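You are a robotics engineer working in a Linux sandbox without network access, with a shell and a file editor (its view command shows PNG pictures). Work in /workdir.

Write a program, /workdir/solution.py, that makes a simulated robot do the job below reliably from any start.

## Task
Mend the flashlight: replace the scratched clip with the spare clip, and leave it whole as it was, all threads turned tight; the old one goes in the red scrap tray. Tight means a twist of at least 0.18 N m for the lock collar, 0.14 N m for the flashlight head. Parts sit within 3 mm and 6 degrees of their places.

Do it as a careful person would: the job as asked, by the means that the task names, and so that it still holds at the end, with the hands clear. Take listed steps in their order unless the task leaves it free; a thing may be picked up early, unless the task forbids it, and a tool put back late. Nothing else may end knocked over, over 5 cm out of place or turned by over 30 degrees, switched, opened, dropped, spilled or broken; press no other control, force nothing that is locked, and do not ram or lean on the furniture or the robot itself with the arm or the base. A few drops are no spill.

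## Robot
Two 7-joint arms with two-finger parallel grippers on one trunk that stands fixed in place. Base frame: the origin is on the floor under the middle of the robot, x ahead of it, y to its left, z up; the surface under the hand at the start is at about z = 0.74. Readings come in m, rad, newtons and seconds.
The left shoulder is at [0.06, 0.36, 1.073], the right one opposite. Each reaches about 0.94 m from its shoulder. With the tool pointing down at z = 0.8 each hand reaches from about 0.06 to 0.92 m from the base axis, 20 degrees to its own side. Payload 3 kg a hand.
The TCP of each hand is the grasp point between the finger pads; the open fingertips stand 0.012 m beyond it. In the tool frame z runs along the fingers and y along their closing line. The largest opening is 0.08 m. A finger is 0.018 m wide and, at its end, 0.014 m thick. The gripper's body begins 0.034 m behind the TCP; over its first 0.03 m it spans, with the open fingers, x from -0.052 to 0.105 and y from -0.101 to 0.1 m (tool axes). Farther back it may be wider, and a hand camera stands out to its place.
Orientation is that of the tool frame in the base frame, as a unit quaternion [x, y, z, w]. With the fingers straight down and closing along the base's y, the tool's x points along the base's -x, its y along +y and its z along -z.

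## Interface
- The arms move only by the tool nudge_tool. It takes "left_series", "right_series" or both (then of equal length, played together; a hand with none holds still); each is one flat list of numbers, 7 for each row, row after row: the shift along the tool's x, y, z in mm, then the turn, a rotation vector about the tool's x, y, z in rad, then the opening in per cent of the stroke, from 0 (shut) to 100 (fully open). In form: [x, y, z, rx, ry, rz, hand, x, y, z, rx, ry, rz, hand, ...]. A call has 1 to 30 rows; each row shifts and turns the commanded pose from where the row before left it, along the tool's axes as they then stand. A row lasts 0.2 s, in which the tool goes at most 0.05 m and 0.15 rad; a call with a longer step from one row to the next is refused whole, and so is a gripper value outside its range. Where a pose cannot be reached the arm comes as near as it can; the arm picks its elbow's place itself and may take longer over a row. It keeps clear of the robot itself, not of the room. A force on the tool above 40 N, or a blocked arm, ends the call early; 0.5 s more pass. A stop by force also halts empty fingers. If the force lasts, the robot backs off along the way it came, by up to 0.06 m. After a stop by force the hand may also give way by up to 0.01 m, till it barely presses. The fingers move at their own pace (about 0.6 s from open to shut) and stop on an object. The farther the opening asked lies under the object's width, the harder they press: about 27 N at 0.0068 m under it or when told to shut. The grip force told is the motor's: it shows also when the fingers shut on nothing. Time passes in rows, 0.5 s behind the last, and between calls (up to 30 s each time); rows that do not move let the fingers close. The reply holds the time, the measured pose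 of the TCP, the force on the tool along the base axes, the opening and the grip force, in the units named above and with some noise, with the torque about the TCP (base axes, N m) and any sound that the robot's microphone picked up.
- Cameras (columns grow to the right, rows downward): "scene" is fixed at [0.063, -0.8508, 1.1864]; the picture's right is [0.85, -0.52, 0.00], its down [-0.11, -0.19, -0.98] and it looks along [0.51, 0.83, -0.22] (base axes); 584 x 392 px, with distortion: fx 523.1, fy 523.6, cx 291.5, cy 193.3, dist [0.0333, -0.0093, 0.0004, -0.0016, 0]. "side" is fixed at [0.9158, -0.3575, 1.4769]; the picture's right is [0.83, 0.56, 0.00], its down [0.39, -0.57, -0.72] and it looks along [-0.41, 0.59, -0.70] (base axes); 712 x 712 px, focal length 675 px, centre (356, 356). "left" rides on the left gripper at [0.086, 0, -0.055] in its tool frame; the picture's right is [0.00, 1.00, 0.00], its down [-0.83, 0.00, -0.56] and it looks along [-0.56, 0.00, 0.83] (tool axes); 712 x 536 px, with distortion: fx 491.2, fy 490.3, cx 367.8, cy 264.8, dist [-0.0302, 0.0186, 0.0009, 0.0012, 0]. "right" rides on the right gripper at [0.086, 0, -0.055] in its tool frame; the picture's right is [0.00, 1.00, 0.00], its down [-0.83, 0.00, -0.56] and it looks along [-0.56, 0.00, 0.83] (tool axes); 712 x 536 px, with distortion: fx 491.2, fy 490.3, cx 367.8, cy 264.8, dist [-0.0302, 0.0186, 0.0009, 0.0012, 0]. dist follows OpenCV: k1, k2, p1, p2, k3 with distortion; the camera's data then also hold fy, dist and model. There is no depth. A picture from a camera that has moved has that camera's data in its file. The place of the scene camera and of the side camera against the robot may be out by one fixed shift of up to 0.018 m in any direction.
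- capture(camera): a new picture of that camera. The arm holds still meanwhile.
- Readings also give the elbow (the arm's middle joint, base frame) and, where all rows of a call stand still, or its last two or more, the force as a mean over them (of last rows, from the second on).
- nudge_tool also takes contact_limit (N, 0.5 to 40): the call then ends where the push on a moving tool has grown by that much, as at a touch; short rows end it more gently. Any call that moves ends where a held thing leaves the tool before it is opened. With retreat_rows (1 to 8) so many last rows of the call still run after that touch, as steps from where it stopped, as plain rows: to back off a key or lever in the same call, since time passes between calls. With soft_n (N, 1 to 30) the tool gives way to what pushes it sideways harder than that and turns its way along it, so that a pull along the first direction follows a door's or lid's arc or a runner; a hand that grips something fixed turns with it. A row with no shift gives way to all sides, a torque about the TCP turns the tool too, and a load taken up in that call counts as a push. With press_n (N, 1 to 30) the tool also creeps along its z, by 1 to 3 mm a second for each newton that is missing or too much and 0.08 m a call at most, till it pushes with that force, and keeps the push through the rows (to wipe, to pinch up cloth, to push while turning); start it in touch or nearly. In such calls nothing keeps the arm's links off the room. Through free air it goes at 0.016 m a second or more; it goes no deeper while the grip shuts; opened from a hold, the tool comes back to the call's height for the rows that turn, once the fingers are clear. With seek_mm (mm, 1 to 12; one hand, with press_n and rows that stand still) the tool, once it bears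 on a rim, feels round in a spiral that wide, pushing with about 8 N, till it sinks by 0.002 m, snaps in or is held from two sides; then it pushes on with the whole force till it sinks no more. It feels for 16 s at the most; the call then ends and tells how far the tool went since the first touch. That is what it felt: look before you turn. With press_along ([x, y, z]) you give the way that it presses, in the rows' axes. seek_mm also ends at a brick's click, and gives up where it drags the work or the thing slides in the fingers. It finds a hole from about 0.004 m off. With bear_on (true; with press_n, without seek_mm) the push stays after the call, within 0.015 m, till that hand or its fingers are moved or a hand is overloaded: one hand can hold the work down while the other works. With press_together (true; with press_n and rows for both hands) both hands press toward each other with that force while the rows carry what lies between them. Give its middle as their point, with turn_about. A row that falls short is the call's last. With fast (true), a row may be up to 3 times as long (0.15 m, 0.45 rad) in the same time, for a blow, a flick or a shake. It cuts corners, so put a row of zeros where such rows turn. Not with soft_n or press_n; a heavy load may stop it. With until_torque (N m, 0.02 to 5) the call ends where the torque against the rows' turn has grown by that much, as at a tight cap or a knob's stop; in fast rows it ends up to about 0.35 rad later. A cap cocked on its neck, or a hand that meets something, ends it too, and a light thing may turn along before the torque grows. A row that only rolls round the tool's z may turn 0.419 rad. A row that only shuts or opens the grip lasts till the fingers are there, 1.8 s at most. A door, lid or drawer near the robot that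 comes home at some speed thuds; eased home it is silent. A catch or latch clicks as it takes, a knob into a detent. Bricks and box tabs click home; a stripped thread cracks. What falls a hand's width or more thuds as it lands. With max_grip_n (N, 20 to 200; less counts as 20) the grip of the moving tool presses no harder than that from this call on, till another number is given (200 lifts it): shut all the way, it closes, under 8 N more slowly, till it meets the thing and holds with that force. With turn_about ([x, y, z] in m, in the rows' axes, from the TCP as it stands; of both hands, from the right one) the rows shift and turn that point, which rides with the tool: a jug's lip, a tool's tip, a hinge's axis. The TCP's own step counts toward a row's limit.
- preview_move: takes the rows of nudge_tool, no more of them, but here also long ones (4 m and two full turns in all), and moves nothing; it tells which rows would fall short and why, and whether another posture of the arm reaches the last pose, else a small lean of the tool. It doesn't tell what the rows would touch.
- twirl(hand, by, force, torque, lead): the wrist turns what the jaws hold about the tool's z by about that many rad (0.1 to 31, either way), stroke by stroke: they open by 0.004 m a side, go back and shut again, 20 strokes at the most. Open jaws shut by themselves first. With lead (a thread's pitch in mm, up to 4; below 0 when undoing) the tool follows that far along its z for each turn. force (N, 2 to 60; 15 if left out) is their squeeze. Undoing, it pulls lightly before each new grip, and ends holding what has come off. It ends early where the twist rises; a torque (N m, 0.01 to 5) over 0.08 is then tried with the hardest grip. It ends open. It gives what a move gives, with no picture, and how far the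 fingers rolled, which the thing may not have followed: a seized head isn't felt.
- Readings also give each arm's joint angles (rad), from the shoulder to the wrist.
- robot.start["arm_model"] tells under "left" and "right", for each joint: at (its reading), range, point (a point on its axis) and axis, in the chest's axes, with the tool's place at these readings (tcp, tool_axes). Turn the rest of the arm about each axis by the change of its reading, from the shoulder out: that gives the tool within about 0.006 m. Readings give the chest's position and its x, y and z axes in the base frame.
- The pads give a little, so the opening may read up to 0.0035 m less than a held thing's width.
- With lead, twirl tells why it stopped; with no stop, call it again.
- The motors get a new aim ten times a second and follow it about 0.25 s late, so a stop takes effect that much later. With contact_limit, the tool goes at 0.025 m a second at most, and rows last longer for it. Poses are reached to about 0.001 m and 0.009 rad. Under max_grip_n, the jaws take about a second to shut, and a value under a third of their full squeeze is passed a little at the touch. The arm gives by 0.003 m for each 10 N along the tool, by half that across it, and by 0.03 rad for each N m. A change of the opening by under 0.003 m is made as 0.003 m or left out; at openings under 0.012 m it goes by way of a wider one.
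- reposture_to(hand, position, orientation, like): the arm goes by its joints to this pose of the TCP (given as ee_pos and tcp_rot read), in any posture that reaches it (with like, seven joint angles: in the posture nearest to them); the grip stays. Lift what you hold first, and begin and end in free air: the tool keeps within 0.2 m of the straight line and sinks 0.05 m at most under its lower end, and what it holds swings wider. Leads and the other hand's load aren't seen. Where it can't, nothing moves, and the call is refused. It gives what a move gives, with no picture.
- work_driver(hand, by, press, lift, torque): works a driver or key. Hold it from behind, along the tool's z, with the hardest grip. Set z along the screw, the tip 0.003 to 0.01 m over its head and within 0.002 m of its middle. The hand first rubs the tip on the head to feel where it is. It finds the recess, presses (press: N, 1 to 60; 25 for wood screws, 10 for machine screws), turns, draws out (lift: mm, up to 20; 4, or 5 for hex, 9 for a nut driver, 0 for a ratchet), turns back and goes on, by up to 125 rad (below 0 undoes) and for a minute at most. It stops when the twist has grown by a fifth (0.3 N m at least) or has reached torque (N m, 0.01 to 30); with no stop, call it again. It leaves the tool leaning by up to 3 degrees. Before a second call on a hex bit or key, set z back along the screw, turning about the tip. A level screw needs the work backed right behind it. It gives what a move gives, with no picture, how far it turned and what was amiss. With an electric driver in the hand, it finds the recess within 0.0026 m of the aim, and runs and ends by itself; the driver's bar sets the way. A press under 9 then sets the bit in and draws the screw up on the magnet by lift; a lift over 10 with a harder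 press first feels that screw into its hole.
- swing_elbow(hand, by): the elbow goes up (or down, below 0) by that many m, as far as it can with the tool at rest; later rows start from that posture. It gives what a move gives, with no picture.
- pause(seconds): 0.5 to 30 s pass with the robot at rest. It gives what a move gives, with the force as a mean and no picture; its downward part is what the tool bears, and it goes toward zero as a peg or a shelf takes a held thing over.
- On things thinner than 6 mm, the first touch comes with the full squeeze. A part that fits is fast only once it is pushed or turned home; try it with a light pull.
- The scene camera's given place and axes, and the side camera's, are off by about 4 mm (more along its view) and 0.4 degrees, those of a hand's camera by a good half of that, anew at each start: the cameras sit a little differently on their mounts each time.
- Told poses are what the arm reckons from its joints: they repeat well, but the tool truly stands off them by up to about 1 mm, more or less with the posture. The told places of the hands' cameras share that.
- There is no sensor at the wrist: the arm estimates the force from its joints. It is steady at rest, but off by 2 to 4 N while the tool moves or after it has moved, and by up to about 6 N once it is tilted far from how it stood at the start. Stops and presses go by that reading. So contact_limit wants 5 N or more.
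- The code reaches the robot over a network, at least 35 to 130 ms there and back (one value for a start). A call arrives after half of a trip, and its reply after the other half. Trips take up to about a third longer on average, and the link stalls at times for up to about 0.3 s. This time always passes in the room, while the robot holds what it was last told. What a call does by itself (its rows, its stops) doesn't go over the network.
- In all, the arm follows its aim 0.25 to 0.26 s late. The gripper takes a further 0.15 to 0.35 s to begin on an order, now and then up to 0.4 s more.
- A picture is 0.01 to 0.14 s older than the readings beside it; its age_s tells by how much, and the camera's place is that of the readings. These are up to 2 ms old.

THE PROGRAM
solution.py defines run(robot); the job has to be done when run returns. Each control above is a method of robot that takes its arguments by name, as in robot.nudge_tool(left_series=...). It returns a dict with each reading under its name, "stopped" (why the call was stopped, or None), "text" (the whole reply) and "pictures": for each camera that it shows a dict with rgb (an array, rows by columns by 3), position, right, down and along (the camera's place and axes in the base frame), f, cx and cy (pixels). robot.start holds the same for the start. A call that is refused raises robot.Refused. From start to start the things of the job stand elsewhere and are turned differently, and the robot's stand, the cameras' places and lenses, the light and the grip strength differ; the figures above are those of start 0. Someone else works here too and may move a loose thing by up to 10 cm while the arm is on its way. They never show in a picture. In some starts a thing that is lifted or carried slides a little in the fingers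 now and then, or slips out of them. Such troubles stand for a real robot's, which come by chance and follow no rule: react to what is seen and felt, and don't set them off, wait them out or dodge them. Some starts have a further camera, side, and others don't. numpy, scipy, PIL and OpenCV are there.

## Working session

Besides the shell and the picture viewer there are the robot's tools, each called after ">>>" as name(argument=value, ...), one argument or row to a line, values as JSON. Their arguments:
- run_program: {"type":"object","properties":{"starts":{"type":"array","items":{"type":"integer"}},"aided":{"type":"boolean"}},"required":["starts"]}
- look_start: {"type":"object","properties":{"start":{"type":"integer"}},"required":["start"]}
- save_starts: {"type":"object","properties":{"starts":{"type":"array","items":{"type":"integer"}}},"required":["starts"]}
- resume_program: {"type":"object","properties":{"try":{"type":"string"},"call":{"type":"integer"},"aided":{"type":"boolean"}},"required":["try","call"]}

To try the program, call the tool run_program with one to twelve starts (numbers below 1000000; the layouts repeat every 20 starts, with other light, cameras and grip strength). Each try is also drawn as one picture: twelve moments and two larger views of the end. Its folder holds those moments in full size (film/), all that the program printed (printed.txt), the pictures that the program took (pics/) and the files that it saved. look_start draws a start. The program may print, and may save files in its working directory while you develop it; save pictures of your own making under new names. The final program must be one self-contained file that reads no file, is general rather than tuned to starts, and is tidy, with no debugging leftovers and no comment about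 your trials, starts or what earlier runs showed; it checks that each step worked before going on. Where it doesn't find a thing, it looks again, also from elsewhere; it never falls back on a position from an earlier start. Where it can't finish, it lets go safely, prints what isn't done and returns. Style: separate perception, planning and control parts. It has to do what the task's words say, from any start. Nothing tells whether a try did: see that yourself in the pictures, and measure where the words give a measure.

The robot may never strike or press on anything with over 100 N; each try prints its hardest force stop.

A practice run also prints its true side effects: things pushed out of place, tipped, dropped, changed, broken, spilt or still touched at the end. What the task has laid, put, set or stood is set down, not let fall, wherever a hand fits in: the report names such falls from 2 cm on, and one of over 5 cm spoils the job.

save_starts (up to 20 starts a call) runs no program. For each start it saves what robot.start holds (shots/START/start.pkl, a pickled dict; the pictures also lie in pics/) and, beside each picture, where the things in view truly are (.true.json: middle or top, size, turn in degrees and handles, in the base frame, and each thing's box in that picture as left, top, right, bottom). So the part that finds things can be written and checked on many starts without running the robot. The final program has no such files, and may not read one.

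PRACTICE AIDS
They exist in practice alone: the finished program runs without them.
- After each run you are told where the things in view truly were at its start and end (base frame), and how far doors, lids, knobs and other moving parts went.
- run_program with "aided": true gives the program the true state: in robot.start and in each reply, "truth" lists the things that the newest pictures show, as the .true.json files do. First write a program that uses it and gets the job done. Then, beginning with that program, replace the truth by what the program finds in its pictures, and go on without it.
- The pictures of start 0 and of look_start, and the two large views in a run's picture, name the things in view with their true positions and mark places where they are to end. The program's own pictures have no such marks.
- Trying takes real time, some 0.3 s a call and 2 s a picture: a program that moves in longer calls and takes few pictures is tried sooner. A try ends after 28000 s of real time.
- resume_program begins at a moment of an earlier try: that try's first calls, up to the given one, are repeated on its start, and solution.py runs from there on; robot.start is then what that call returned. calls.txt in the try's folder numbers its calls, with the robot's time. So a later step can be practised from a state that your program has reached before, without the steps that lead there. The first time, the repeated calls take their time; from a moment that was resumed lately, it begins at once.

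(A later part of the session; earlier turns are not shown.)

```bash
cd /workdir && cat src/50_plan.py
```

```text
# ======================================================================================
# Planning
# ======================================================================================

WRIST_RANGE = (-3.55, 1.95)
FINGERTIP = 0.0123
FINGER_ROOM = 0.007
HOVER = 0.045
CARD_LEAN = np.radians(28)
MOST_LEAN = np.radians(67)
SLIGHT_LEAN = np.radians(31)
NIP_DEPTHS = (0.014, 0.008)
NIP_ROOM = 0.005
FLATS = range(15, 360, 30)  # the grip ring has twelve; taken by its corners, it turns in the fingers


class Block:
    """A box with round upright corners, standing on its origin, that the hand keeps clear of."""

    def __init__(self, where, half_x, half_y, height, corner=0.0):
        self.into = inverse(where @ pose(height / 2 * UP))
        self.half = np.array([half_x - corner, half_y - corner, height / 2])
        self.corner = corner

    def distance(self, points):
        beyond = np.abs(apply(self.into, points)) - self.half
        x, y, z = np.maximum(beyond, 0).T
        across = np.hypot(x, y) + np.minimum(beyond[:, :2].max(1), 0) - self.corner
        return np.min(np.hypot(np.maximum(across, 0), z) + np.minimum(np.maximum(across, beyond[:, 2]), 0))


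def post(xy, radius, top):
    return Block(upright(xy, BENCH), radius, radius, top - BENCH, radius)


def post_round(points):
    middle = (points.min(0) + points.max(0)) / 2
    return post(middle, np.linalg.norm((points - middle)[:, :2], axis=1).max(), points[:, 2].max())


def obstacles(scene, without=()):
    """Blocks round all known things; without names parts, or places whose post is left out."""
    blocks = [Block(scene.fixture, 0.032, 0.032, 0.026), Block(scene.fixture, 0.012, 0.054, 0.008)]
    if "flashlight" not in without:
        girth = 0.02 if scene.stack() else 0.016
        blocks += [post(scene.axis, girth, BENCH + 0.105), post(scene.axis, 0.013, NECK_TOP)]
        blocks += [post(scene.axis, 0.022, part.seat + part.height) for part in scene.stack()]
    if scene.peg is not None:
        blocks.append(Block(scene.peg, 0.03, 0.03, 0.01))
        if "peg" not in without:
            blocks.append(post(scene.peg[:, 3], 0.02 if scene.spare.place == "peg" else 0.015, PEG_SEAT + 0.007))
    if scene.tray is not None:
        for side in (-1, 1):
            blocks += [Block(scene.tray @ pose((0.055 * side, 0, 0)), 0.004, 0.045, 0.025),
                       Block(scene.tray @ pose((0, 0.045 * side, 0)), 0.055, 0.004, 0.025)]
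        if scene.old.place == "flashlight" and "tray" not in without:  # room for the clip that is to come
            blocks.append(Block(scene.tray, 0.055, 0.045, 0.06))
    if scene.card is not None:
        leaning = scene.card @ pose(rotation=rotation_about((0, CARD_LEAN, 0))) @ pose((0.05, 0, 0))
        blocks.append(Block(leaning, 0.05, 0.45, 0.31))
    return blocks + [post_round(apply(part.where, part.body.points)) for part in scene.parts
                     if part.place in ("bench", "tray", "astray") and part not in without]


def surroundings(scene):
    """All that a travelling hand keeps clear of, the bench included."""
    return obstacles(scene) + [Block(upright(scene.axis, BENCH - 0.1), 1.0, 1.0, 0.1)]


HAND_BODY = np.vstack([
    box(np.linspace(-31, 31, 5), np.linspace(-101, 101, 15), [-34, -56, -78, -100]),
    box([-42], np.linspace(-60, 60, 9), [-34, -56, -78, -100]),
    box(np.linspace(-52, 105, 12), np.linspace(-30, 30, 5), [-34, -56, -78]),
    box([-60, 50], np.linspace(-45, 45, 7), np.linspace(-95, -260, 10)),
])


def hand_points(gap, load=None, grasp=None):
    """Points on the outside of the hand, and of what it holds, in the tool frame."""
    half = gap / 2 / MM
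    points = [HAND_BODY]
    for z, outside in ((FINGERTIP / MM, 14), (5, 16), (-2, 17), (-9, 18), (-17, 21), (-25, 25)):
        points.append(box([-9, -3, 3, 9], np.outer((-1, 1), (half, half + 7, half + outside)).ravel(), [z]))
    if load is not None:
        points.append(apply(inverse(grasp), load.body.points[::7]))
    return np.vstack(points)


def clearance(tool, points, blocks):
    placed = apply(tool, points)
    return min(block.distance(placed) for block in blocks)


def wrist_roll(arm, tool):
    """About what the arm's last joint reads at this pose of the tool."""
    middle = np.mean(WRIST_RANGE)
    return middle + wrap(arm.handedness * (tool_yaw(tool) - heading(tool[:3, 3] - arm.shoulder)) - middle)


def yaw_for_roll(arm, xy, roll):
    return heading(np.subtract(xy[:2], arm.shoulder[:2])) + arm.handedness * roll


def stretch(arm, tool):
    """Distance from the shoulder to the middle of the wrist."""
    flange = tool[:3, 3] - 0.207 * tool[:3, 2] - arm.shoulder
    axial = flange @ tool[:3, 2]
    return np.hypot(axial, np.linalg.norm(flange - axial * tool[:3, 2]) - 0.088)


def viewpoint(arm, tool, point, blocks):
    """A pose to look at a point from, swung toward the shoulder and raised as far as is needed."""
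    axis = np.r_[direction(heading(point - arm.shoulder) - np.pi / 2), 0]
    for _ in range(60):
        if stretch(arm, tool) > 0.69:
            tool = swung(tool, point, 0.02 * axis)
        elif clearance(tool, hand_points(arm.gap), blocks) < 0.016:
            tool = raised(tool, 0.005)
        else:
            return tool
    raise Trouble("the hand finds no place to look from")


def clears_bench(tool, points):
    """Whether the hand keeps off the bench; its fingertips may just touch."""
    return (lean_of(tool) < MOST_LEAN and apply(tool, HAND_BODY)[:, 2].min() > BENCH + 0.004
            and apply(tool, points)[:, 2].min() > BENCH - 0.002)


def effort(arm, tool, points, blocks, in_hand=False):
    """0 for a pose that is easy and roomy, more near any limit, infinite beyond one.

    Plans keep a reserve, which may be used up once the part is in the hand.
    """
    if not clears_bench(tool, points):
        return np.inf
    if any(distance(tool[:2, 3], missed[:2, 3]) < 0.03 and turn_between(tool, missed) < 0.15
           for missed in arm.missed):
        return np.inf
    reach = max(stretch(arm, tool), stretch(arm, raised(tool, 0.08)))
    slant = ramp(lean_of(tool), 0.45, MOST_LEAN)
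    roll = wrist_roll(arm, tool)
    spare_roll = min(roll - WRIST_RANGE[0], WRIST_RANGE[1] - roll) - 0.25 * slant
    if reach > 0.711 + 0.004 * in_hand or spare_roll < 0.12 - 0.03 * in_hand:
        return np.inf
    room = clearance(tool, points, blocks)
    if room < 0.001:
        return np.inf
    return (4 * ramp(reach, 0.685, 0.711) ** 2 + 2 * ramp(spare_roll, 0.5, 0.1)
            + 5 * ramp(room, 0.02, 0) ** 2 + 2 * slant)


def path_between(arm, start, end, step, turn):
    """Poses along a straight line; the tool rolls the way round that the wrist allows."""
    normal = np.cross(start[:3, 2], end[:3, 2])
    lean = normal / np.sinc(np.arctan2(np.linalg.norm(normal), start[:3, 2] @ end[:3, 2]) / np.pi)
    roll = arm.handedness * (wrist_roll(arm, start) - wrist_roll(arm, end))
    roll += wrap(heading(end[:3, 0] @ rotation_about(lean) @ start[:3, :3]) - roll)
    shift = end[:3, 3] - start[:3, 3]
    rows = max(np.linalg.norm(shift) / step, np.hypot(roll, np.linalg.norm(lean)) / turn)
    return [moved(start, share * np.r_[shift, lean]) @ upright((0, 0), 0, share * roll)
            for share in spaced(0, rows + 1e-9, 1) / (rows + 1e-9)]


def route(arm, end, points, blocks):
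    """Waypoints that take the hand to a pose over whatever stands in the way."""
    start = arm.tool
    for height in np.arange(min(start[2, 3], end[2, 3]), 1.15, 0.01):
        first, last = (raised(tool, max(height - tool[2, 3], 0)) for tool in (start, end))
        path = [first] + path_between(arm, first, last, 0.015, 0.15)
        if all(clearance(tool, points, blocks) > 0.014 for tool in path):
            return [first, last, end]
    raise Trouble("there is no free way for the hand")


def holding_angles(part):
    """Headings and leans of the hand, in a part's frame, that can hold it; each with how little it is liked."""
    yaws = np.radians(FLATS if part.is_round else part.yaws)
    if tilt(part.where) > 0.2:
        if tilt(part.where) < np.pi - 0.2:
            yaws = heading(part.where[2, :3]) + np.array([0, np.pi])
        return [(yaw, lean, 0.0) for yaw in yaws for lean in np.radians(range(-180, 180, 5))]
    leans = [(lean, 0.05 * abs(lean - part.leans[0])) for lean in part.leans]
    if part.place in ("bench", "astray"):
        leans += [(lean, 4.0) for lean in (20, -20, -35)]
    return [(yaw, np.radians(lean), dislike + (0 if part.is_round else 0.15 * rank))
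            for rank, yaw in enumerate(yaws) for lean, dislike in leans]


def tips_at(point, yaw, lean):
    """Pose of the tool whose fingertips reach down to a point."""
    height = FINGERTIP * np.cos(lean) + 0.009 * abs(np.sin(lean))
    return tool_pose(point + np.r_[-0.004 * np.sin(lean) * direction(yaw), height], yaw, lean)


def grasps(part):
    """Poses of the tool in a part's frame that can hold it, with dislikes."""
    for yaw, lean, dislike in holding_angles(part):
        grasp = tips_at(part.tips * UP, yaw, lean)
        clears_palm = apply(inverse(grasp), part.body.points)[:, 2].min() > -0.03
        between_pads = apply(inverse(grasp), [0 * UP, part.height * UP])[:, 2].min() < FINGERTIP - 0.001
        if clears_palm and between_pads:
            yield grasp, dislike


def set_downs(part, grasp, level):
    """Poses over the origin in which a held part can be let go on a level surface, with dislikes.

    The hand leans to bring the part as near as it can to a way it may lie.
    """
    points = hand_points(part.width + 2 * FINGER_ROOM)
    options = []
    for lying in part.lyings:
        up = lying[2] @ grasp[:3, :3]
        for lean in spaced(0, np.arctan2(-up[0], -up[2]), 0.09):
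            where = resting(part.body, (tool_pose((0, 0, 0), 0, lean) @ inverse(grasp))[:3, :3], level)
            if clears_bench(where @ grasp, points):
                options.append((where, 16 * np.arccos(min(where[2, :3] @ lying[2], 1)) ** 2))
    return sorted(options, key=lambda option: option[1])[:6]


def best_place(arm, scene, part, grasp, goal, options, least=np.inf):
    """Of (pose, dislike) options for a held part, the pose that suits the arm best, and its cost."""
    points = hand_points(part.width + 2 * FINGER_ROOM, part, grasp)
    blocks = obstacles(scene, (part, goal))
    best = None
    for where, dislike in sorted(options, key=lambda option: option[1]):
        if dislike < least:
            cost = dislike + effort(arm, where @ grasp, points, blocks, part.place == "hand")
            if cost < least:
                best, least = where, cost
    return best, np.inf if best is None else least


def tray_places(scene, part, grasp):
    spots = [(0, 0, 0), (0.012, 0, 0), (-0.012, 0, 0), (0, 0.008, 0), (0, -0.008, 0), (0, 0, 0.015)]
    return [(shifted(rest, (scene.tray @ pose(spot))[:3, 3] - BENCH * UP),
             dislike + 20 * np.hypot(*spot[:2]) + 500 * spot[2])
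            for lying, dislike in set_downs(part, grasp, TRAY_FLOOR) for rest in turned(lying, 24) for spot in spots]


def flashlight_places(scene, part, grasp):
    """The spare clip may go on in any heading at first: there it can be taken from above and turned."""
    seat = part.seated(scene.axis)
    spins = [seat @ spin for spin in turned(np.eye(4), 24)]
    proper = moved(seat, (0, 0, 0, 0, 0, THREAD_DRAG))
    if part is scene.spare:
        return [(proper, 0.0)] + [(spin, 12.0) for spin in spins]
    if lean_of(grasp) > SLIGHT_LEAN:
        return []
    return [(spin, 0.0) for spin in spins] if part is scene.top else [(proper, 0.0)]


def awkwardness(part, rest):
    """A level part should point as it does at home; a lying one should face the robot."""
    if tilt(rest) < 0.1:
        return 0.3 * abs(wrap(part_yaw(rest) - part.home_yaw))
    return 2 * abs(wrap(heading(-rest[:2, 2])))


def bench_places(scene, part, grasp, taken=()):
    """Free places on the bench, away from everything that the hand still has to get at."""
    others = [other.where[:2, 3] for other in scene.parts if other.place == "bench" and other is not part]
    stations = [thing[:2, 3] for thing in (scene.tray, scene.peg) if thing is not None]
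    lyings = set_downs(part, grasp, BENCH) or set_downs(part, grasp, BENCH + 0.01)
    rests = [(rest, dislike + awkwardness(part, rest)) for lying, dislike in lyings for rest in turned(lying, 18)]
    options = []
    for radius in (0.11, 0.135, 0.16, 0.19, 0.22):
        for angle in np.radians(range(0, 360, 15)):
            xy = scene.axis + radius * direction(angle)
            nearest = min((distance(xy, other) for other in [*others, *taken]), default=1.0)
            if nearest > 0.065 and is_bare(scene.overview, xy, 0.035):
                crowding = 6 * radius + 1.5 * ramp(radius, 0.16, 0.22) + ramp(nearest, 0.1, 0.065)
                crowding += sum(2 * ramp(distance(xy, station), 0.2, 0.1) for station in stations)
                options += [(shifted(rest, (*xy, 0)), dislike + crowding) for rest, dislike in rests]
    return options


PLACES = {"tray": tray_places, "flashlight": flashlight_places, "bench": bench_places}


def plan_pick(arms, scene, part, goal):
    """The arm and the grasp that suit both where a part lies and where it is to go, or None.

    If no grasp takes it straight to its goal, it goes by way of the bench.
    """
    points = hand_points(part.width + 2 * FINGER_ROOM)
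    blocks = obstacles(scene, (part, part.place))
    options = []
    for grasp, dislike in grasps(part):
        tool = part.where @ grasp
        for rank, arm in enumerate(arms):
            swing = abs(wrist_roll(arm, tool) - wrist_roll(arm, arm.tool))
            options.append((1.5 * rank + dislike + 0.1 * swing + effort(arm, tool, points, blocks), arm, grasp))
    options.sort(key=lambda option: option[0])
    best, least = None, np.inf
    for stop in (goal, "bench"):
        for cost, arm, grasp in options:
            if cost >= least:
                break
            if stop == "bench":
                cost += min((dislike for _, dislike in set_downs(part, grasp, BENCH)), default=np.inf)
            else:
                cost += best_place(arm, scene, part, grasp, stop, PLACES[stop](scene, part, grasp), least - cost)[1]
            if cost < least:
                best, least = (arm, grasp, None), cost
        if best is not None:
            break
    return best


def nips(part):
    """Ways to pinch a lying part anywhere: poses of the tool, with the widths pinched and dislikes.

    A pinch should be deep, and at a place where the part's sides don't slant against the pads.
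    """
    body = apply(part.where, part.body.points)
    for spot in np.unique(body[:, :2].round(2), axis=0):
        summit = body[np.linalg.norm(body[:, :2] - spot, axis=1) < 0.008, 2].max()
        levels = {max(summit - depth, BENCH + 0.0005) for depth in NIP_DEPTHS}
        for level, yaw, lean in product(levels, np.arange(24) * np.pi / 12, (0, 0.3, -0.3, -0.6)):
            tool = tips_at(np.r_[spot, level], yaw, lean)
            x, y, z = apply(inverse(tool), body).T
            depth = FINGERTIP - z
            drift = -np.tan(lean) * depth / 2  # the fingers come straight down, however they lean
            passed = y[(depth > -0.002) & (np.abs(x - drift) < 0.011 + 0.15 * depth + np.abs(drift))]
            pinched = y[(depth > 0.003) & (np.abs(x) < 0.003)]
            if len(pinched) and np.ptp(passed) < min(np.ptp(pinched) + 0.018, 0.066) and z.min() > -0.03:
                dislike = 330 * (np.ptp(passed) - np.ptp(pinched)) + 2 * ramp(summit - level, 0.014, 0.006)
                yield tool @ pose((0, (passed.min() + passed.max()) / 2, 0)), np.ptp(passed), dislike


def plan_nip(arms, scene, part):
    """The arm, grasp and opening with which to fetch a part out of a tight spot, or None."""
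    blocks = obstacles(scene, (part,))
    best, least = None, np.inf
    for tool, width, dislike in sorted(nips(part), key=lambda nip: nip[2]):
        if dislike >= least:
            break
        opening = width + 2 * NIP_ROOM
        points = hand_points(opening)
        for rank, arm in enumerate(arms):
            cost = dislike + 1.5 * rank + effort(arm, tool, points, blocks)
            if cost < least:
                best, least = (arm, inverse(part.where) @ tool, opening), cost
    return best
```

```bash
cd /workdir && cat src/70_job.py
```

```text
# ======================================================================================
# Control: the job
# ======================================================================================

MOST_TROUBLES = 8
MOST_ACTIONS = 24
MID_STROKE_ROLL = -0.83
RUN_UP = 2.0
TIGHT_TWIST = 0.3
LEAST_TWIST = 0.22
FREE_TWIST = 0.07
THINNEST = 0.0004
NIP_LIFT = 0.16
SEARCH_RANGES = (0.32, 0.5)  # far from the barrel, a look-alike is more likely somebody else's thing
NECK_AIMS = ((0, 0), (0.0012, 0), (-0.0012, 0), (0, 0.001), (0, -0.001))
FIRST_STATIONS = ((0, 0.57, 0.04), (0, 0.57, 0.35), (1, 0.57, -0.3), (1, 0.38, -0.1), (0, 0.38, 0.25))
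SURVEY_STATIONS = ((-0.09, -0.03, 0), (-0.07, -0.2, 0), (-0.07, 0.12, 0), (-0.2, -0.03, 0),
                   (0, -0.16, 60), (0, 0.1, -60))


class Job:
    """Carries the parts about, checking each step and trying it again where it failed."""

    def __init__(self, robot):
        self.scene = Scene()
        self.arms = [Arm(robot, "left"), Arm(robot, "right")]
        self.arm = self.held = self.grasp = None
        self.nipping = False  # the held part is only pinched somewhere, and may have turned in the fingers
        self.sidestep = 0.0  # turns close looks, so that what failed is seen from elsewhere

    # ---- Moving and looking ----

    def travel(self, target):
        if self.scene.fixture is None:
            waypoints = [raised(self.arm.tool, max(1.05 - self.arm.tool[2, 3], 0)), target]
        else:
            points = hand_points(self.arm.gap, self.held, self.grasp)
            waypoints = route(self.arm, target, points, surroundings(self.scene))
        self.arm.go(*waypoints, speed=0.12 if self.held else 0.2)

    def stand_aside(self):
        self.travel(tool_pose((0.4, 0.42 * self.arm.handedness, 1.12)))

    def use(self, arm):
        if arm is not self.arm:
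            self.stand_aside()
            self.arm = arm
        if self.scene.fixture is not None and not arm.calibrated:
            self.calibrate()

    def look(self):
        view = self.arm.look()
        if self.held:
            self.held.where = view.tool @ inverse(self.grasp)
        return view

    def look_down_on(self, point, yaw, height=0.055, lean=0.0):
        roll = np.clip(wrist_roll(self.arm, tool_pose(point, yaw)), WRIST_RANGE[0] + 0.1, WRIST_RANGE[1] - 0.1)
        tool = tool_pose(point + height * UP, yaw_for_roll(self.arm, point, roll), lean)
        self.travel(viewpoint(self.arm, tool, point, surroundings(self.scene)))
        return self.look()

    def look_round(self, rise=0.0):
        """Pictures of the flashlight from four sides."""
        summit = self.scene.summit()
        return [self.look_down_on(summit, yaw_for_roll(self.arm, summit, roll), height + rise)
                for roll, height in ((1.2, 0.07), (0, 0.035), (-1.2, 0.07), (-2.4, 0.035))]

    def overviews(self):
        """Pictures of the bench from high up, from one place after another."""
        for x, y, yaw in SURVEY_STATIONS:
            point = np.r_[self.scene.axis + (x, y), BENCH]
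            yield self.look_down_on(point, np.radians(yaw), 0.375, -0.25)

    def find_flashlight(self):
        self.arm = self.arms[1]
        for index, x, y in FIRST_STATIONS:
            self.use(self.arms[index])
            self.travel(tool_pose((x, y, 1.12), 0, -0.25))
            view = self.look()
            fixture = find_fixture(view)
            if fixture is not None:
                self.scene.fixture = fixture
                self.scene.set_axis(fixture[:, 3])
                self.scene.update(view)
                self.arms.sort(key=lambda arm: distance(arm.shoulder, fixture[:3, 3]))
                self.use(self.arms[0])
                return
        raise Trouble("the flashlight was not found")

    def calibrate(self):
        """Look at the flashlight from all round, to learn how the camera sits on the hand."""
        arm, scene = self.arm, self.scene
        for rise in (0.0, 0.02, 0.04):
            views = self.look_round(rise)
            crown, crown_pose = scene.crown()
            change, fixture, crown_pose, support = calibrate(views, scene.fixture, crown, crown_pose)
            if support > 0.65:
                arm.mount = arm.mount @ change
                for view in views:
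                    view.camera = view.camera @ change
                scene.fixture = fixture
                scene.set_axis(crown_pose[:, 3])
                arm.calibrated = any(other.calibrated for other in self.arms)
                if not arm.calibrated and scene.measure_whole(views):
                    scene.note_homes()
                    arm.calibrated = True
                if arm.calibrated:
                    return
        raise Trouble("the flashlight could not be measured")

    def survey(self, *wanted):
        """Look over the bench from high up, from further places until all that is wanted is seen."""
        missing = set(wanted)
        for view in self.overviews():
            missing -= set(self.scene.update(view))
            if not missing:
                return
        for part in missing - {TRAY}:
            self.lose(part)
        raise Trouble("the tray is not seen")

    def lose(self, part):
        part.place = "lost"
        raise Trouble(f"the {part.name} is not seen where it should be")

    def inspect(self, part, yaw):
        """Measure a part from close by, where it is believed to be."""
        scene = self.scene
        if part.place == "flashlight":
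            if not scene.measure_seated(self.look_down_on(scene.summit(), yaw), part):
                self.lose(part)
            return
        summit = apply(part.where, part.body.points)[:, 2].max()
        for turn in (0, 0, 0.9, 0, -1.8, 0):
            view = self.look_down_on(np.array([*part.where[:2, 3], summit]), yaw + turn + self.sidestep)
            if not scene.find_part(view, part):
                self.lose(part)
            if part.place != "peg" or scene.measure_leg(view):
                return
            yaw = part_yaw(part.where)
        raise Trouble("the leg of the spare clip is not seen")

    def look_closely(self, part, point):
        """Whether a lost part lies near a point; seen from two sides, where the barrel is not in the way."""
        reachable = [arm for arm in (self.arm, *self.arms) if distance(arm.shoulder[:2], point[:2]) < 0.86]
        if not reachable:
            return False
        self.use(reachable[0])
        roll = wrist_roll(self.arm, tool_pose(point, heading(self.scene.axis - point[:2])))
        yaws = [yaw_for_roll(self.arm, point, np.clip(roll, -2.2, 0.6) + self.sidestep + turn)
                for turn in (-0.75, 0.75)]
        return self.scene.find_fallen([self.look_down_on(point, yaw, 0.075) for yaw in yaws], part, point)

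    def search(self, part):
        """Find a lost part: on the barrel, on the peg, or wherever something looks like it."""
        scene = self.scene
        neck = np.r_[scene.axis, NECK_TOP]
        if scene.find_on_barrel(self.look_down_on(neck, part.home_yaw, 0.08), part):
            return
        tried = []
        for radius, view in ((radius, view) for radius in SEARCH_RANGES for view in self.overviews()):
            scene.update(view)
            if part is scene.spare and scene.find_on_peg(view):
                part.place = "peg"
                return
            near = [point for point in scene.suspects(view, part) if distance(point[:2], scene.axis) < radius]
            for point in [*near[:3], neck]:
                if all(distance(point, other) > 0.015 for other in tried):
                    tried.append(point)
                    if self.look_closely(part, point):
                        return
        raise Trouble(f"the {part.name} is nowhere to be seen")

    # ---- Taking ----

    def holds(self, part):
        fits = self.arm.gap > THINNEST if self.nipping else abs(self.arm.gap - part.width) < 0.004
        return fits and "left the tool" not in (self.arm.reading["stopped"] or "")

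    def close_on(self, part, grasp, **options):
        """Come down round a part and shut the fingers on it; returns the grasp as it turned out."""
        arm, target = self.arm, part.where @ grasp
        arm.opening = part.width + 2 * FINGER_ROOM
        self.travel(raised(target, HOVER))
        if arm.lower(arm.tool[2, 3] - target[2, 3] - 0.003):
            raise Trouble(f"the fingers met something on their way to the {part.name}")
        for rise in (0, 0.0007, 0.0014, 0.0021):
            if rise:  # the fingertips caught on the wider ring underneath
                arm.set_fingers(part.width + 2 * FINGER_ROOM)
                arm.go(raised(target, rise + 0.003))
            arm.go(raised(target, rise))
            arm.set_fingers(0, **options)
            if arm.gap < part.width + 0.0015:
                break
        if not self.holds(part):
            raise Trouble(f"the fingers did not close on the {part.name}")
        in_hand = inverse(arm.tool) @ part.where
        return inverse(shifted(in_hand, (0, -in_hand[1, 3], 0)))

    def take(self, part, goal):
        scene = self.scene
        self.survey(*([part] if part.place in ("peg", "bench") else []), *([TRAY] if goal == "tray" else []))
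        if part is scene.top and part.place == "flashlight":
            return self.unscrew()
        for _ in range(3):
            arms = sorted(self.arms, key=lambda arm: arm is not self.arm)
            pick = plan_pick(arms, scene, part, goal)
            if pick is None and part.place in ("bench", "astray"):
                pick = plan_nip(arms, scene, part)
            if pick is None:
                raise Trouble(f"no hand can get at the {part.name}")
            arm, grasp, nip_opening = pick
            self.use(arm)
            if part.place == "astray":
                break
            expected = part.where
            self.inspect(part, part_yaw(expected) if part.place == "peg" else tool_yaw(expected @ grasp))
            if distance(part.where[:3, 3], expected[:3, 3]) < 0.01 and turn_between(part.where, expected) < 0.15:
                break
        else:
            raise Trouble(f"the {part.name} keeps changing its place")
        if nip_opening:
            return self.nip(part, grasp, nip_opening)
        grasp = self.close_on(part, grasp, max_grip_n=200)
        if part.place == "flashlight" and not self.comes_off(part):
            part.tips += 0.0005
            raise Trouble(f"the barrel rises with the {part.name}")
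        clear = {"flashlight": NECK_TOP, "peg": PEG_SEAT + 0.007}.get(part.place, part.where[2, 3]) + 0.012
        self.held, self.grasp, part.place = part, grasp, "hand"
        arm.lift(clear - (arm.tool @ inverse(grasp))[2, 3])

    def nip(self, part, grasp, opening):
        """Pinch a part that lies too awkwardly for a proper grasp, and lift it clear of everything."""
        arm, target = self.arm, part.where @ grasp
        arm.opening = opening
        self.travel(raised(target, HOVER))
        blocked = arm.lower(arm.tool[2, 3] - target[2, 3])
        if not blocked:
            arm.set_fingers(0, max_grip_n=200)
        if blocked or arm.gap < THINNEST:
            arm.missed.append(target)
            arm.set_fingers(opening)
            arm.retreat()
            raise Trouble(f"the fingers did not get hold of the {part.name}")
        self.held, self.grasp, self.nipping, part.place = part, grasp, True, "hand"
        arm.lift(NIP_LIFT)

    def comes_off(self, part):
        """Lift a part a little; if the loose barrel rises with it, set both down again."""
        before = self.look()
        self.arm.lift(0.008, speed=0.02)
        free = self.scene.barrel_stayed(before, self.look(), part)
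        if not free:
            self.arm.lift(-0.008, speed=0.02)
        return free

    # ---- Putting ----

    def check_load(self):
        """Make sure that the part is still held, and see how it now sits in the fingers."""
        part = self.held
        if not self.holds(part):
            raise Trouble(f"the {part.name} slipped out")
        view = self.look()
        grasp, support = fit_grasp(view, part.details, self.grasp)
        if support > GOOD_FIT:
            self.grasp = grasp
            part.where = view.tool @ inverse(grasp)
        return view

    def set_down(self, where, short):
        """Lower the held part toward its place; tells whether it got there, or no more than short above."""
        arm, part, target = self.arm, self.held, where @ self.grasp
        touched = arm.lower(arm.tool[2, 3] - target[2, 3] + 0.006, creep=0.012)
        if not self.holds(part):
            raise Trouble(f"the {part.name} slipped out")
        if not touched and tilt(where) < 0.1:
            raise Trouble(f"nothing bears the {part.name}")
        return arm.tool[2, 3] - target[2, 3] < short

    def let_go(self, place):
        arm, part = self.arm, self.held
        part.where, part.place = arm.tool @ inverse(self.grasp), place
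        self.held, self.nipping = None, False
        arm.set_fingers(arm.gap + 2 * FINGER_ROOM)
        arm.lift(HOVER, speed=0.08)

    def choose_place(self, goal, options):
        where, _ = best_place(self.arm, self.scene, self.held, self.grasp, goal, options)
        if where is None:
            self.arm.missed += [place @ self.grasp for place, _ in options if goal == "flashlight"]
            raise Trouble(f"the hand finds no way to put the {self.held.name} on the {goal}")
        return where

    def hover_over(self, where, height):
        """Carry the held part over a place; returns a picture from there, or None if the part shifted."""
        grasp = self.grasp
        self.travel(raised(where @ grasp, height))
        view = self.check_load()
        return view if turn_between(grasp, self.grasp) < 0.08 else None

    def lay_in_the_open(self, part):
        """Lay a nipped part down where there is room; it has to be looked for afterwards."""
        arm = self.arm
        target = self.choose_place("bench", bench_places(self.scene, part, self.grasp)) @ self.grasp
        self.travel(raised(target, NIP_LIFT))
        arm.go(raised(target, HOVER))
        arm.lower(arm.tool[2, 3] - target[2, 3], creep=0.012)
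        self.let_go("lost")

    def put_on_bench(self, part):
        """A part that cannot be set down level will topple, and has to be looked for afterwards."""
        if self.nipping:
            return self.lay_in_the_open(part)
        taken = []
        for _ in range(5):
            where = self.choose_place("bench", bench_places(self.scene, part, self.grasp, taken))
            view = self.hover_over(where, 0.06)
            if view is None:
                continue
            if is_bare(view, where[:2, 3], 0.028, self.scene.covers(), least_seen=0):
                self.travel(raised(where @ self.grasp, 0.04))
                if not self.set_down(where, short=0.006):
                    raise Trouble(f"the {part.name} met something above the bench")
                return self.let_go("bench" if tilt(where) < 0.1 else "lost")
            taken.append(where[:2, 3])
        raise Trouble("there is no free place on the bench")

    def put_in_tray(self, part):
        scene = self.scene
        for _ in range(5):
            expected = scene.tray
            where = self.choose_place("tray", tray_places(scene, part, self.grasp))
            view = self.hover_over(where, 0.09)
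            if view is None:
                continue
            if not scene.find_tray(view):
                self.survey(TRAY)
            elif distance(scene.tray[:2, 3], expected[:2, 3]) < 0.004:
                self.travel(raised(where @ self.grasp, 0.05))
                if not self.set_down(where, short=0.012):
                    raise Trouble(f"the {part.name} met something above the tray's floor")
                self.let_go("tray")
                return self.check_tray()
        raise Trouble("the tray keeps changing its place")

    def tray_is_filled(self):
        scene = self.scene
        views = (view for view in self.overviews() if TRAY in scene.update(view))
        return any(lies_in_tray(view, scene.tray, scene.covers()) for view in islice(views, 3))

    def check_tray(self):
        if not self.tray_is_filled():
            self.lose(self.scene.old)

    def put_on_flashlight(self, part):
        arm, scene = self.arm, self.scene
        where = self.choose_place("flashlight", flashlight_places(scene, part, self.grasp))
        hover = raised(where @ self.grasp, NECK_TOP - part.seat + 0.065)
        aside = -0.025 * np.sign(hover[:3, 1] @ (hover[:3, 3] - arm.shoulder)) * hover[:3, 1]
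        self.travel(shifted(hover, aside))
        view = self.check_load()
        if lean_of(hover) < SLIGHT_LEAN and not scene.measure_axis(view):
            raise Trouble("the neck of the barrel is not seen")
        where[:2, 3] = scene.axis
        self.thread_on(part, self.choose_place("flashlight", [(where, 0.0)]))
        yaw = tool_yaw(arm.tool)
        self.let_go("flashlight")
        self.inspect(part, yaw)

    def thread_on(self, part, seat):
        """Lower the held part over the neck; where it catches on the rim, aim a little to the side."""
        arm, over = self.arm, raised(seat, NECK_TOP - part.seat)
        arm.go(raised(over @ self.grasp, 0.065), raised(over @ self.grasp, 0.03), speed=0.08)
        if arm.lower(0.021):
            raise Trouble(f"the {part.name} met something above the neck")
        for offset in NECK_AIMS:
            self.check_load()
            aim = shifted(over @ self.grasp, rotation_about(tool_yaw(arm.tool) * UP) @ (*offset, 0))
            arm.line_up(aim)
            if self.set_down(raised(seat, THREAD_LENGTH if part is self.scene.top else 0), short=0.0025):
                return
            arm.lift(aim[2, 3] + 0.009 - arm.tool[2, 3])
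        raise Trouble(f"the {part.name} does not go over the neck")

    # ---- The thread ----

    def grip_top(self, turn_in, **options):
        """Take the top with the wrist wound so that it can turn in by an angle, and from there half a turn out."""
        top = self.scene.top
        roll = MID_STROKE_ROLL + self.arm.handedness * (turn_in - np.pi / 2)
        yaw = yaw_for_roll(self.arm, self.scene.axis, roll)
        self.inspect(top, yaw)
        self.close_on(top, tool_pose((top.tips + FINGERTIP) * UP, yaw - part_yaw(top.where)), **options)

    def regrip(self, angle, **options):
        """Let go of the top, roll the wrist by angle and take it again."""
        arm, top = self.arm, self.scene.top
        arm.set_fingers(top.width + 2 * FINGER_ROOM)
        if arm.roll(angle):
            raise Trouble("the wrist was stopped")
        arm.set_fingers(0, **options)
        if not self.holds(top):
            raise Trouble("the fingers did not close on the top")

    def turn_top(self, angle, **options):
        """Turn the top along its thread, inward for a positive angle; tells whether that was stopped."""
        return bool(angle and self.arm.roll(angle, THREAD_PITCH * angle / (2 * np.pi), **options))

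    def unscrew(self):
        """Turn the top off its thread, stroke by stroke.

        Where the thread may only just have caught, a stroke begins with a run-up inward: turned
        straight back, the collar would stick and the head come off by itself.
        """
        self.use(self.arms[0])
        arm, scene, top = self.arm, self.scene, self.scene.top
        is_home = top.where[2, 3] < top.seat + THREAD_LENGTH / 2
        plain_strokes = round(2 * THREAD_LENGTH / THREAD_PITCH) + 1 if is_home else 0
        run_ups = [0.0] * plain_strokes + [RUN_UP] * 8
        self.grip_top(run_ups[0], max_grip_n=200)
        for run_up, next_run_up in zip(run_ups, run_ups[1:]):
            if self.turn_top(run_up, until_torque=0.4) or self.turn_top(-np.pi):
                raise Trouble("the top does not turn")
            if next_run_up:
                top.where = upright(scene.axis, top.seat + THREAD_LENGTH, tool_yaw(arm.tool))
                grasp = tool_pose((arm.tool[2, 3] - top.where[2, 3]) * UP)
                if self.comes_off(top):
                    self.held, self.grasp, top.place = top, grasp, "hand"
                    return arm.lift(0.012)
            self.regrip(np.pi - next_run_up)
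        raise Trouble("the top does not come off")

    def steady_twist(self):
        before = self.arm.twist
        self.arm.play([STILL])
        return (before + self.arm.twist) / 2

    def try_twist(self):
        """Creep on with the full grip, then let go: the twist that the top bore.

        The reading's zero wanders as the arm moves, so only its drop on letting go is trusted.
        """
        arm = self.arm
        slack = arm.twist
        arm.set_fingers(0, max_grip_n=200)
        for _ in range(8):
            arm.roll(0.012)
            if arm.twist - slack > TIGHT_TWIST + 0.08:
                break
        loaded = self.steady_twist()
        arm.set_fingers(self.scene.top.width + 2 * FINGER_ROOM)
        return loaded - self.steady_twist()

    def tighten(self):
        """Tells whether the top is at the end of its thread and has borne the full twist there.

        The pads slip over the head's corners, so it may take some tries until they lie on its flats.
        """
        self.arm.set_fingers(self.scene.top.width + 2 * FINGER_ROOM)
        twists = [self.try_twist() for _ in range(3)]
        while FREE_TWIST < np.mean(twists[-3:]) < TIGHT_TWIST and len(twists) < 16:
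            twists.append(self.try_twist())
        return np.mean(twists[-3:]) >= TIGHT_TWIST or len(twists) == 16 and np.mean(twists[-6:]) > LEAST_TWIST

    def screw_on(self):
        """Tells whether the top got tight."""
        self.use(self.arms[0])
        arm, top = self.arm, self.scene.top
        self.grip_top(np.pi, max_grip_n=22)
        for _ in range(18):
            start = tool_yaw(arm.tool)
            if self.turn_top(np.pi, until_torque=0.25) and self.tighten():
                arm.lift(HOVER)
                top.where = top.seated(self.scene.axis)
                return True
            self.regrip(-((start - tool_yaw(arm.tool) + 0.5) % (2 * np.pi) - 0.5), max_grip_n=22)
        arm.set_fingers(top.width + 2 * FINGER_ROOM)
        arm.lift(HOVER)
        return False

    # ---- Whole steps ----

    def arrived(self, part, goal):
        if part.place != goal or goal != "flashlight" or part is self.scene.top:
            return part.place == goal
        return abs(part.where[2, 3] - part.seat) < 0.002 and abs(part.askew - THREAD_DRAG) < np.radians(2.5)

    def back_off(self):
        """After a step that failed: note a part that is gone, and rise clear."""
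        arm = self.arm
        if self.held and not self.holds(self.held):
            self.held.where = arm.tool @ inverse(self.grasp)
            self.held.place, self.held, self.nipping = "lost", None, False
        if not self.held:
            arm.set_fingers(min(max(arm.gap, 0.042) + 2 * FINGER_ROOM, 0.06))
        if arm.tool[2, 3] < 1.0:
            arm.retreat()

    def put(self, part, goal):
        """Put the held part at its goal or, if this grasp does not allow that, on the bench."""
        scene = self.scene
        where, _ = best_place(self.arm, scene, part, self.grasp, goal, PLACES[goal](scene, part, self.grasp))
        if where is None or goal == "bench" or self.nipping:
            self.put_on_bench(part)
        elif goal == "tray":
            self.put_in_tray(part)
        else:
            self.put_on_flashlight(part)

    def move(self, part, goal):
        """Do whatever brings a part nearer to its goal, until it is there."""
        troubles, troubled = 0, False
        for _ in range(MOST_ACTIONS):
            if self.arrived(part, goal):
                return
            self.sidestep = (0.0, 0.4, -0.4)[troubles % 3]
            try:
                if part.place == "lost":
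                    self.search(part)
                elif part.place != "hand":
                    self.take(part, goal)
                else:
                    if troubled:
                        self.survey()
                    self.put(part, goal)
                troubled = False
            except Trouble as trouble:
                troubles, troubled = troubles + 1, True
                if troubles == MOST_TROUBLES:
                    raise
                print(f"Trying again: {trouble}.")
                self.back_off()
                if part.place == "astray":
                    part.place = "lost"
        raise Trouble(f"the {part.name} could not be put on the {goal}")

    def scrap_old_clip(self):
        """Set the clip down in the tray. If it fell in and cannot be taken up again, it stays as it lies."""
        scene, old = self.scene, self.scene.old
        try:
            self.move(old, "tray")
        except Trouble:
            self.back_off()
            if self.held or not self.tray_is_filled():
                raise
            old.place, old.where = "tray", scene.tray @ resting(old.body, old.lyings[0], TRAY_FLOOR - BENCH)

    def is_closed(self):
        """Measure the flashlight from all round; tells whether the top is all the way down."""
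        scene = self.scene
        if not any(scene.measure_whole(self.look_round(rise)) for rise in (0.0, 0.02, 0.04)):
            raise Trouble("the flashlight does not look as it should")
        return scene.top.where[2, 3] < scene.top.seat + THREAD_LENGTH / 2

    def close_up(self):
        """Screw the top tight; if its thread does not take, set it on anew."""
        for _ in range(4):
            try:
                if self.screw_on() and self.is_closed():
                    return
                self.move(self.scene.top, "bench")
            except Trouble as trouble:
                print(f"Trying again: {trouble}.")
                self.back_off()
            self.move(self.scene.top, "flashlight")
        raise Trouble("the flashlight does not close")

    def check_headings(self):
        for part in (self.scene.spare, self.scene.lanyard):
            if abs(part.askew) > np.radians(6):
                raise Trouble(f"the {part.name} looks turned by {np.degrees(part.askew):.0f} degrees")

    def give_up(self):
        """Set down whatever is held, and take the hand away."""
        self.back_off()
        try:
            if self.held:
                self.survey()
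                self.put_on_bench(self.held)
            self.stand_aside()
        except Trouble:
            if self.held:
                self.arm.lower(self.arm.tool[2, 3] - BENCH)
                self.held = None
            self.back_off()

    def steps(self):
        scene = self.scene
        return [
            ("find the flashlight", self.find_flashlight),
            ("take off the top", lambda: self.move(scene.top, "bench")),
            ("take off the lanyard ring", lambda: self.move(scene.lanyard, "bench")),
            ("take off the grip ring", lambda: self.move(scene.grip, "bench")),
            ("lay the scratched clip in the tray", self.scrap_old_clip),
            ("fit the spare clip", lambda: self.move(scene.spare, "flashlight")),
            ("put back the grip ring", lambda: self.move(scene.grip, "flashlight")),
            ("put back the lanyard ring", lambda: self.move(scene.lanyard, "flashlight")),
            ("put back the top", lambda: self.move(scene.top, "flashlight")),
            ("screw the top tight", self.close_up),
            ("see that the scratched clip is still in the tray", self.check_tray),
            ("see that clip and lanyard eye point as they did", self.check_headings),
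        ]


def run(robot):
    job = Job(robot)
    steps = job.steps()
    for index, (_, step) in enumerate(steps):
        try:
            step()
        except (Trouble, robot.Refused) as trouble:
            job.give_up()
            print(f"Stopped: {trouble}. Not done: {'; '.join(name for name, _ in steps[index:])}.")
            return
    print("The flashlight is mended.")
```

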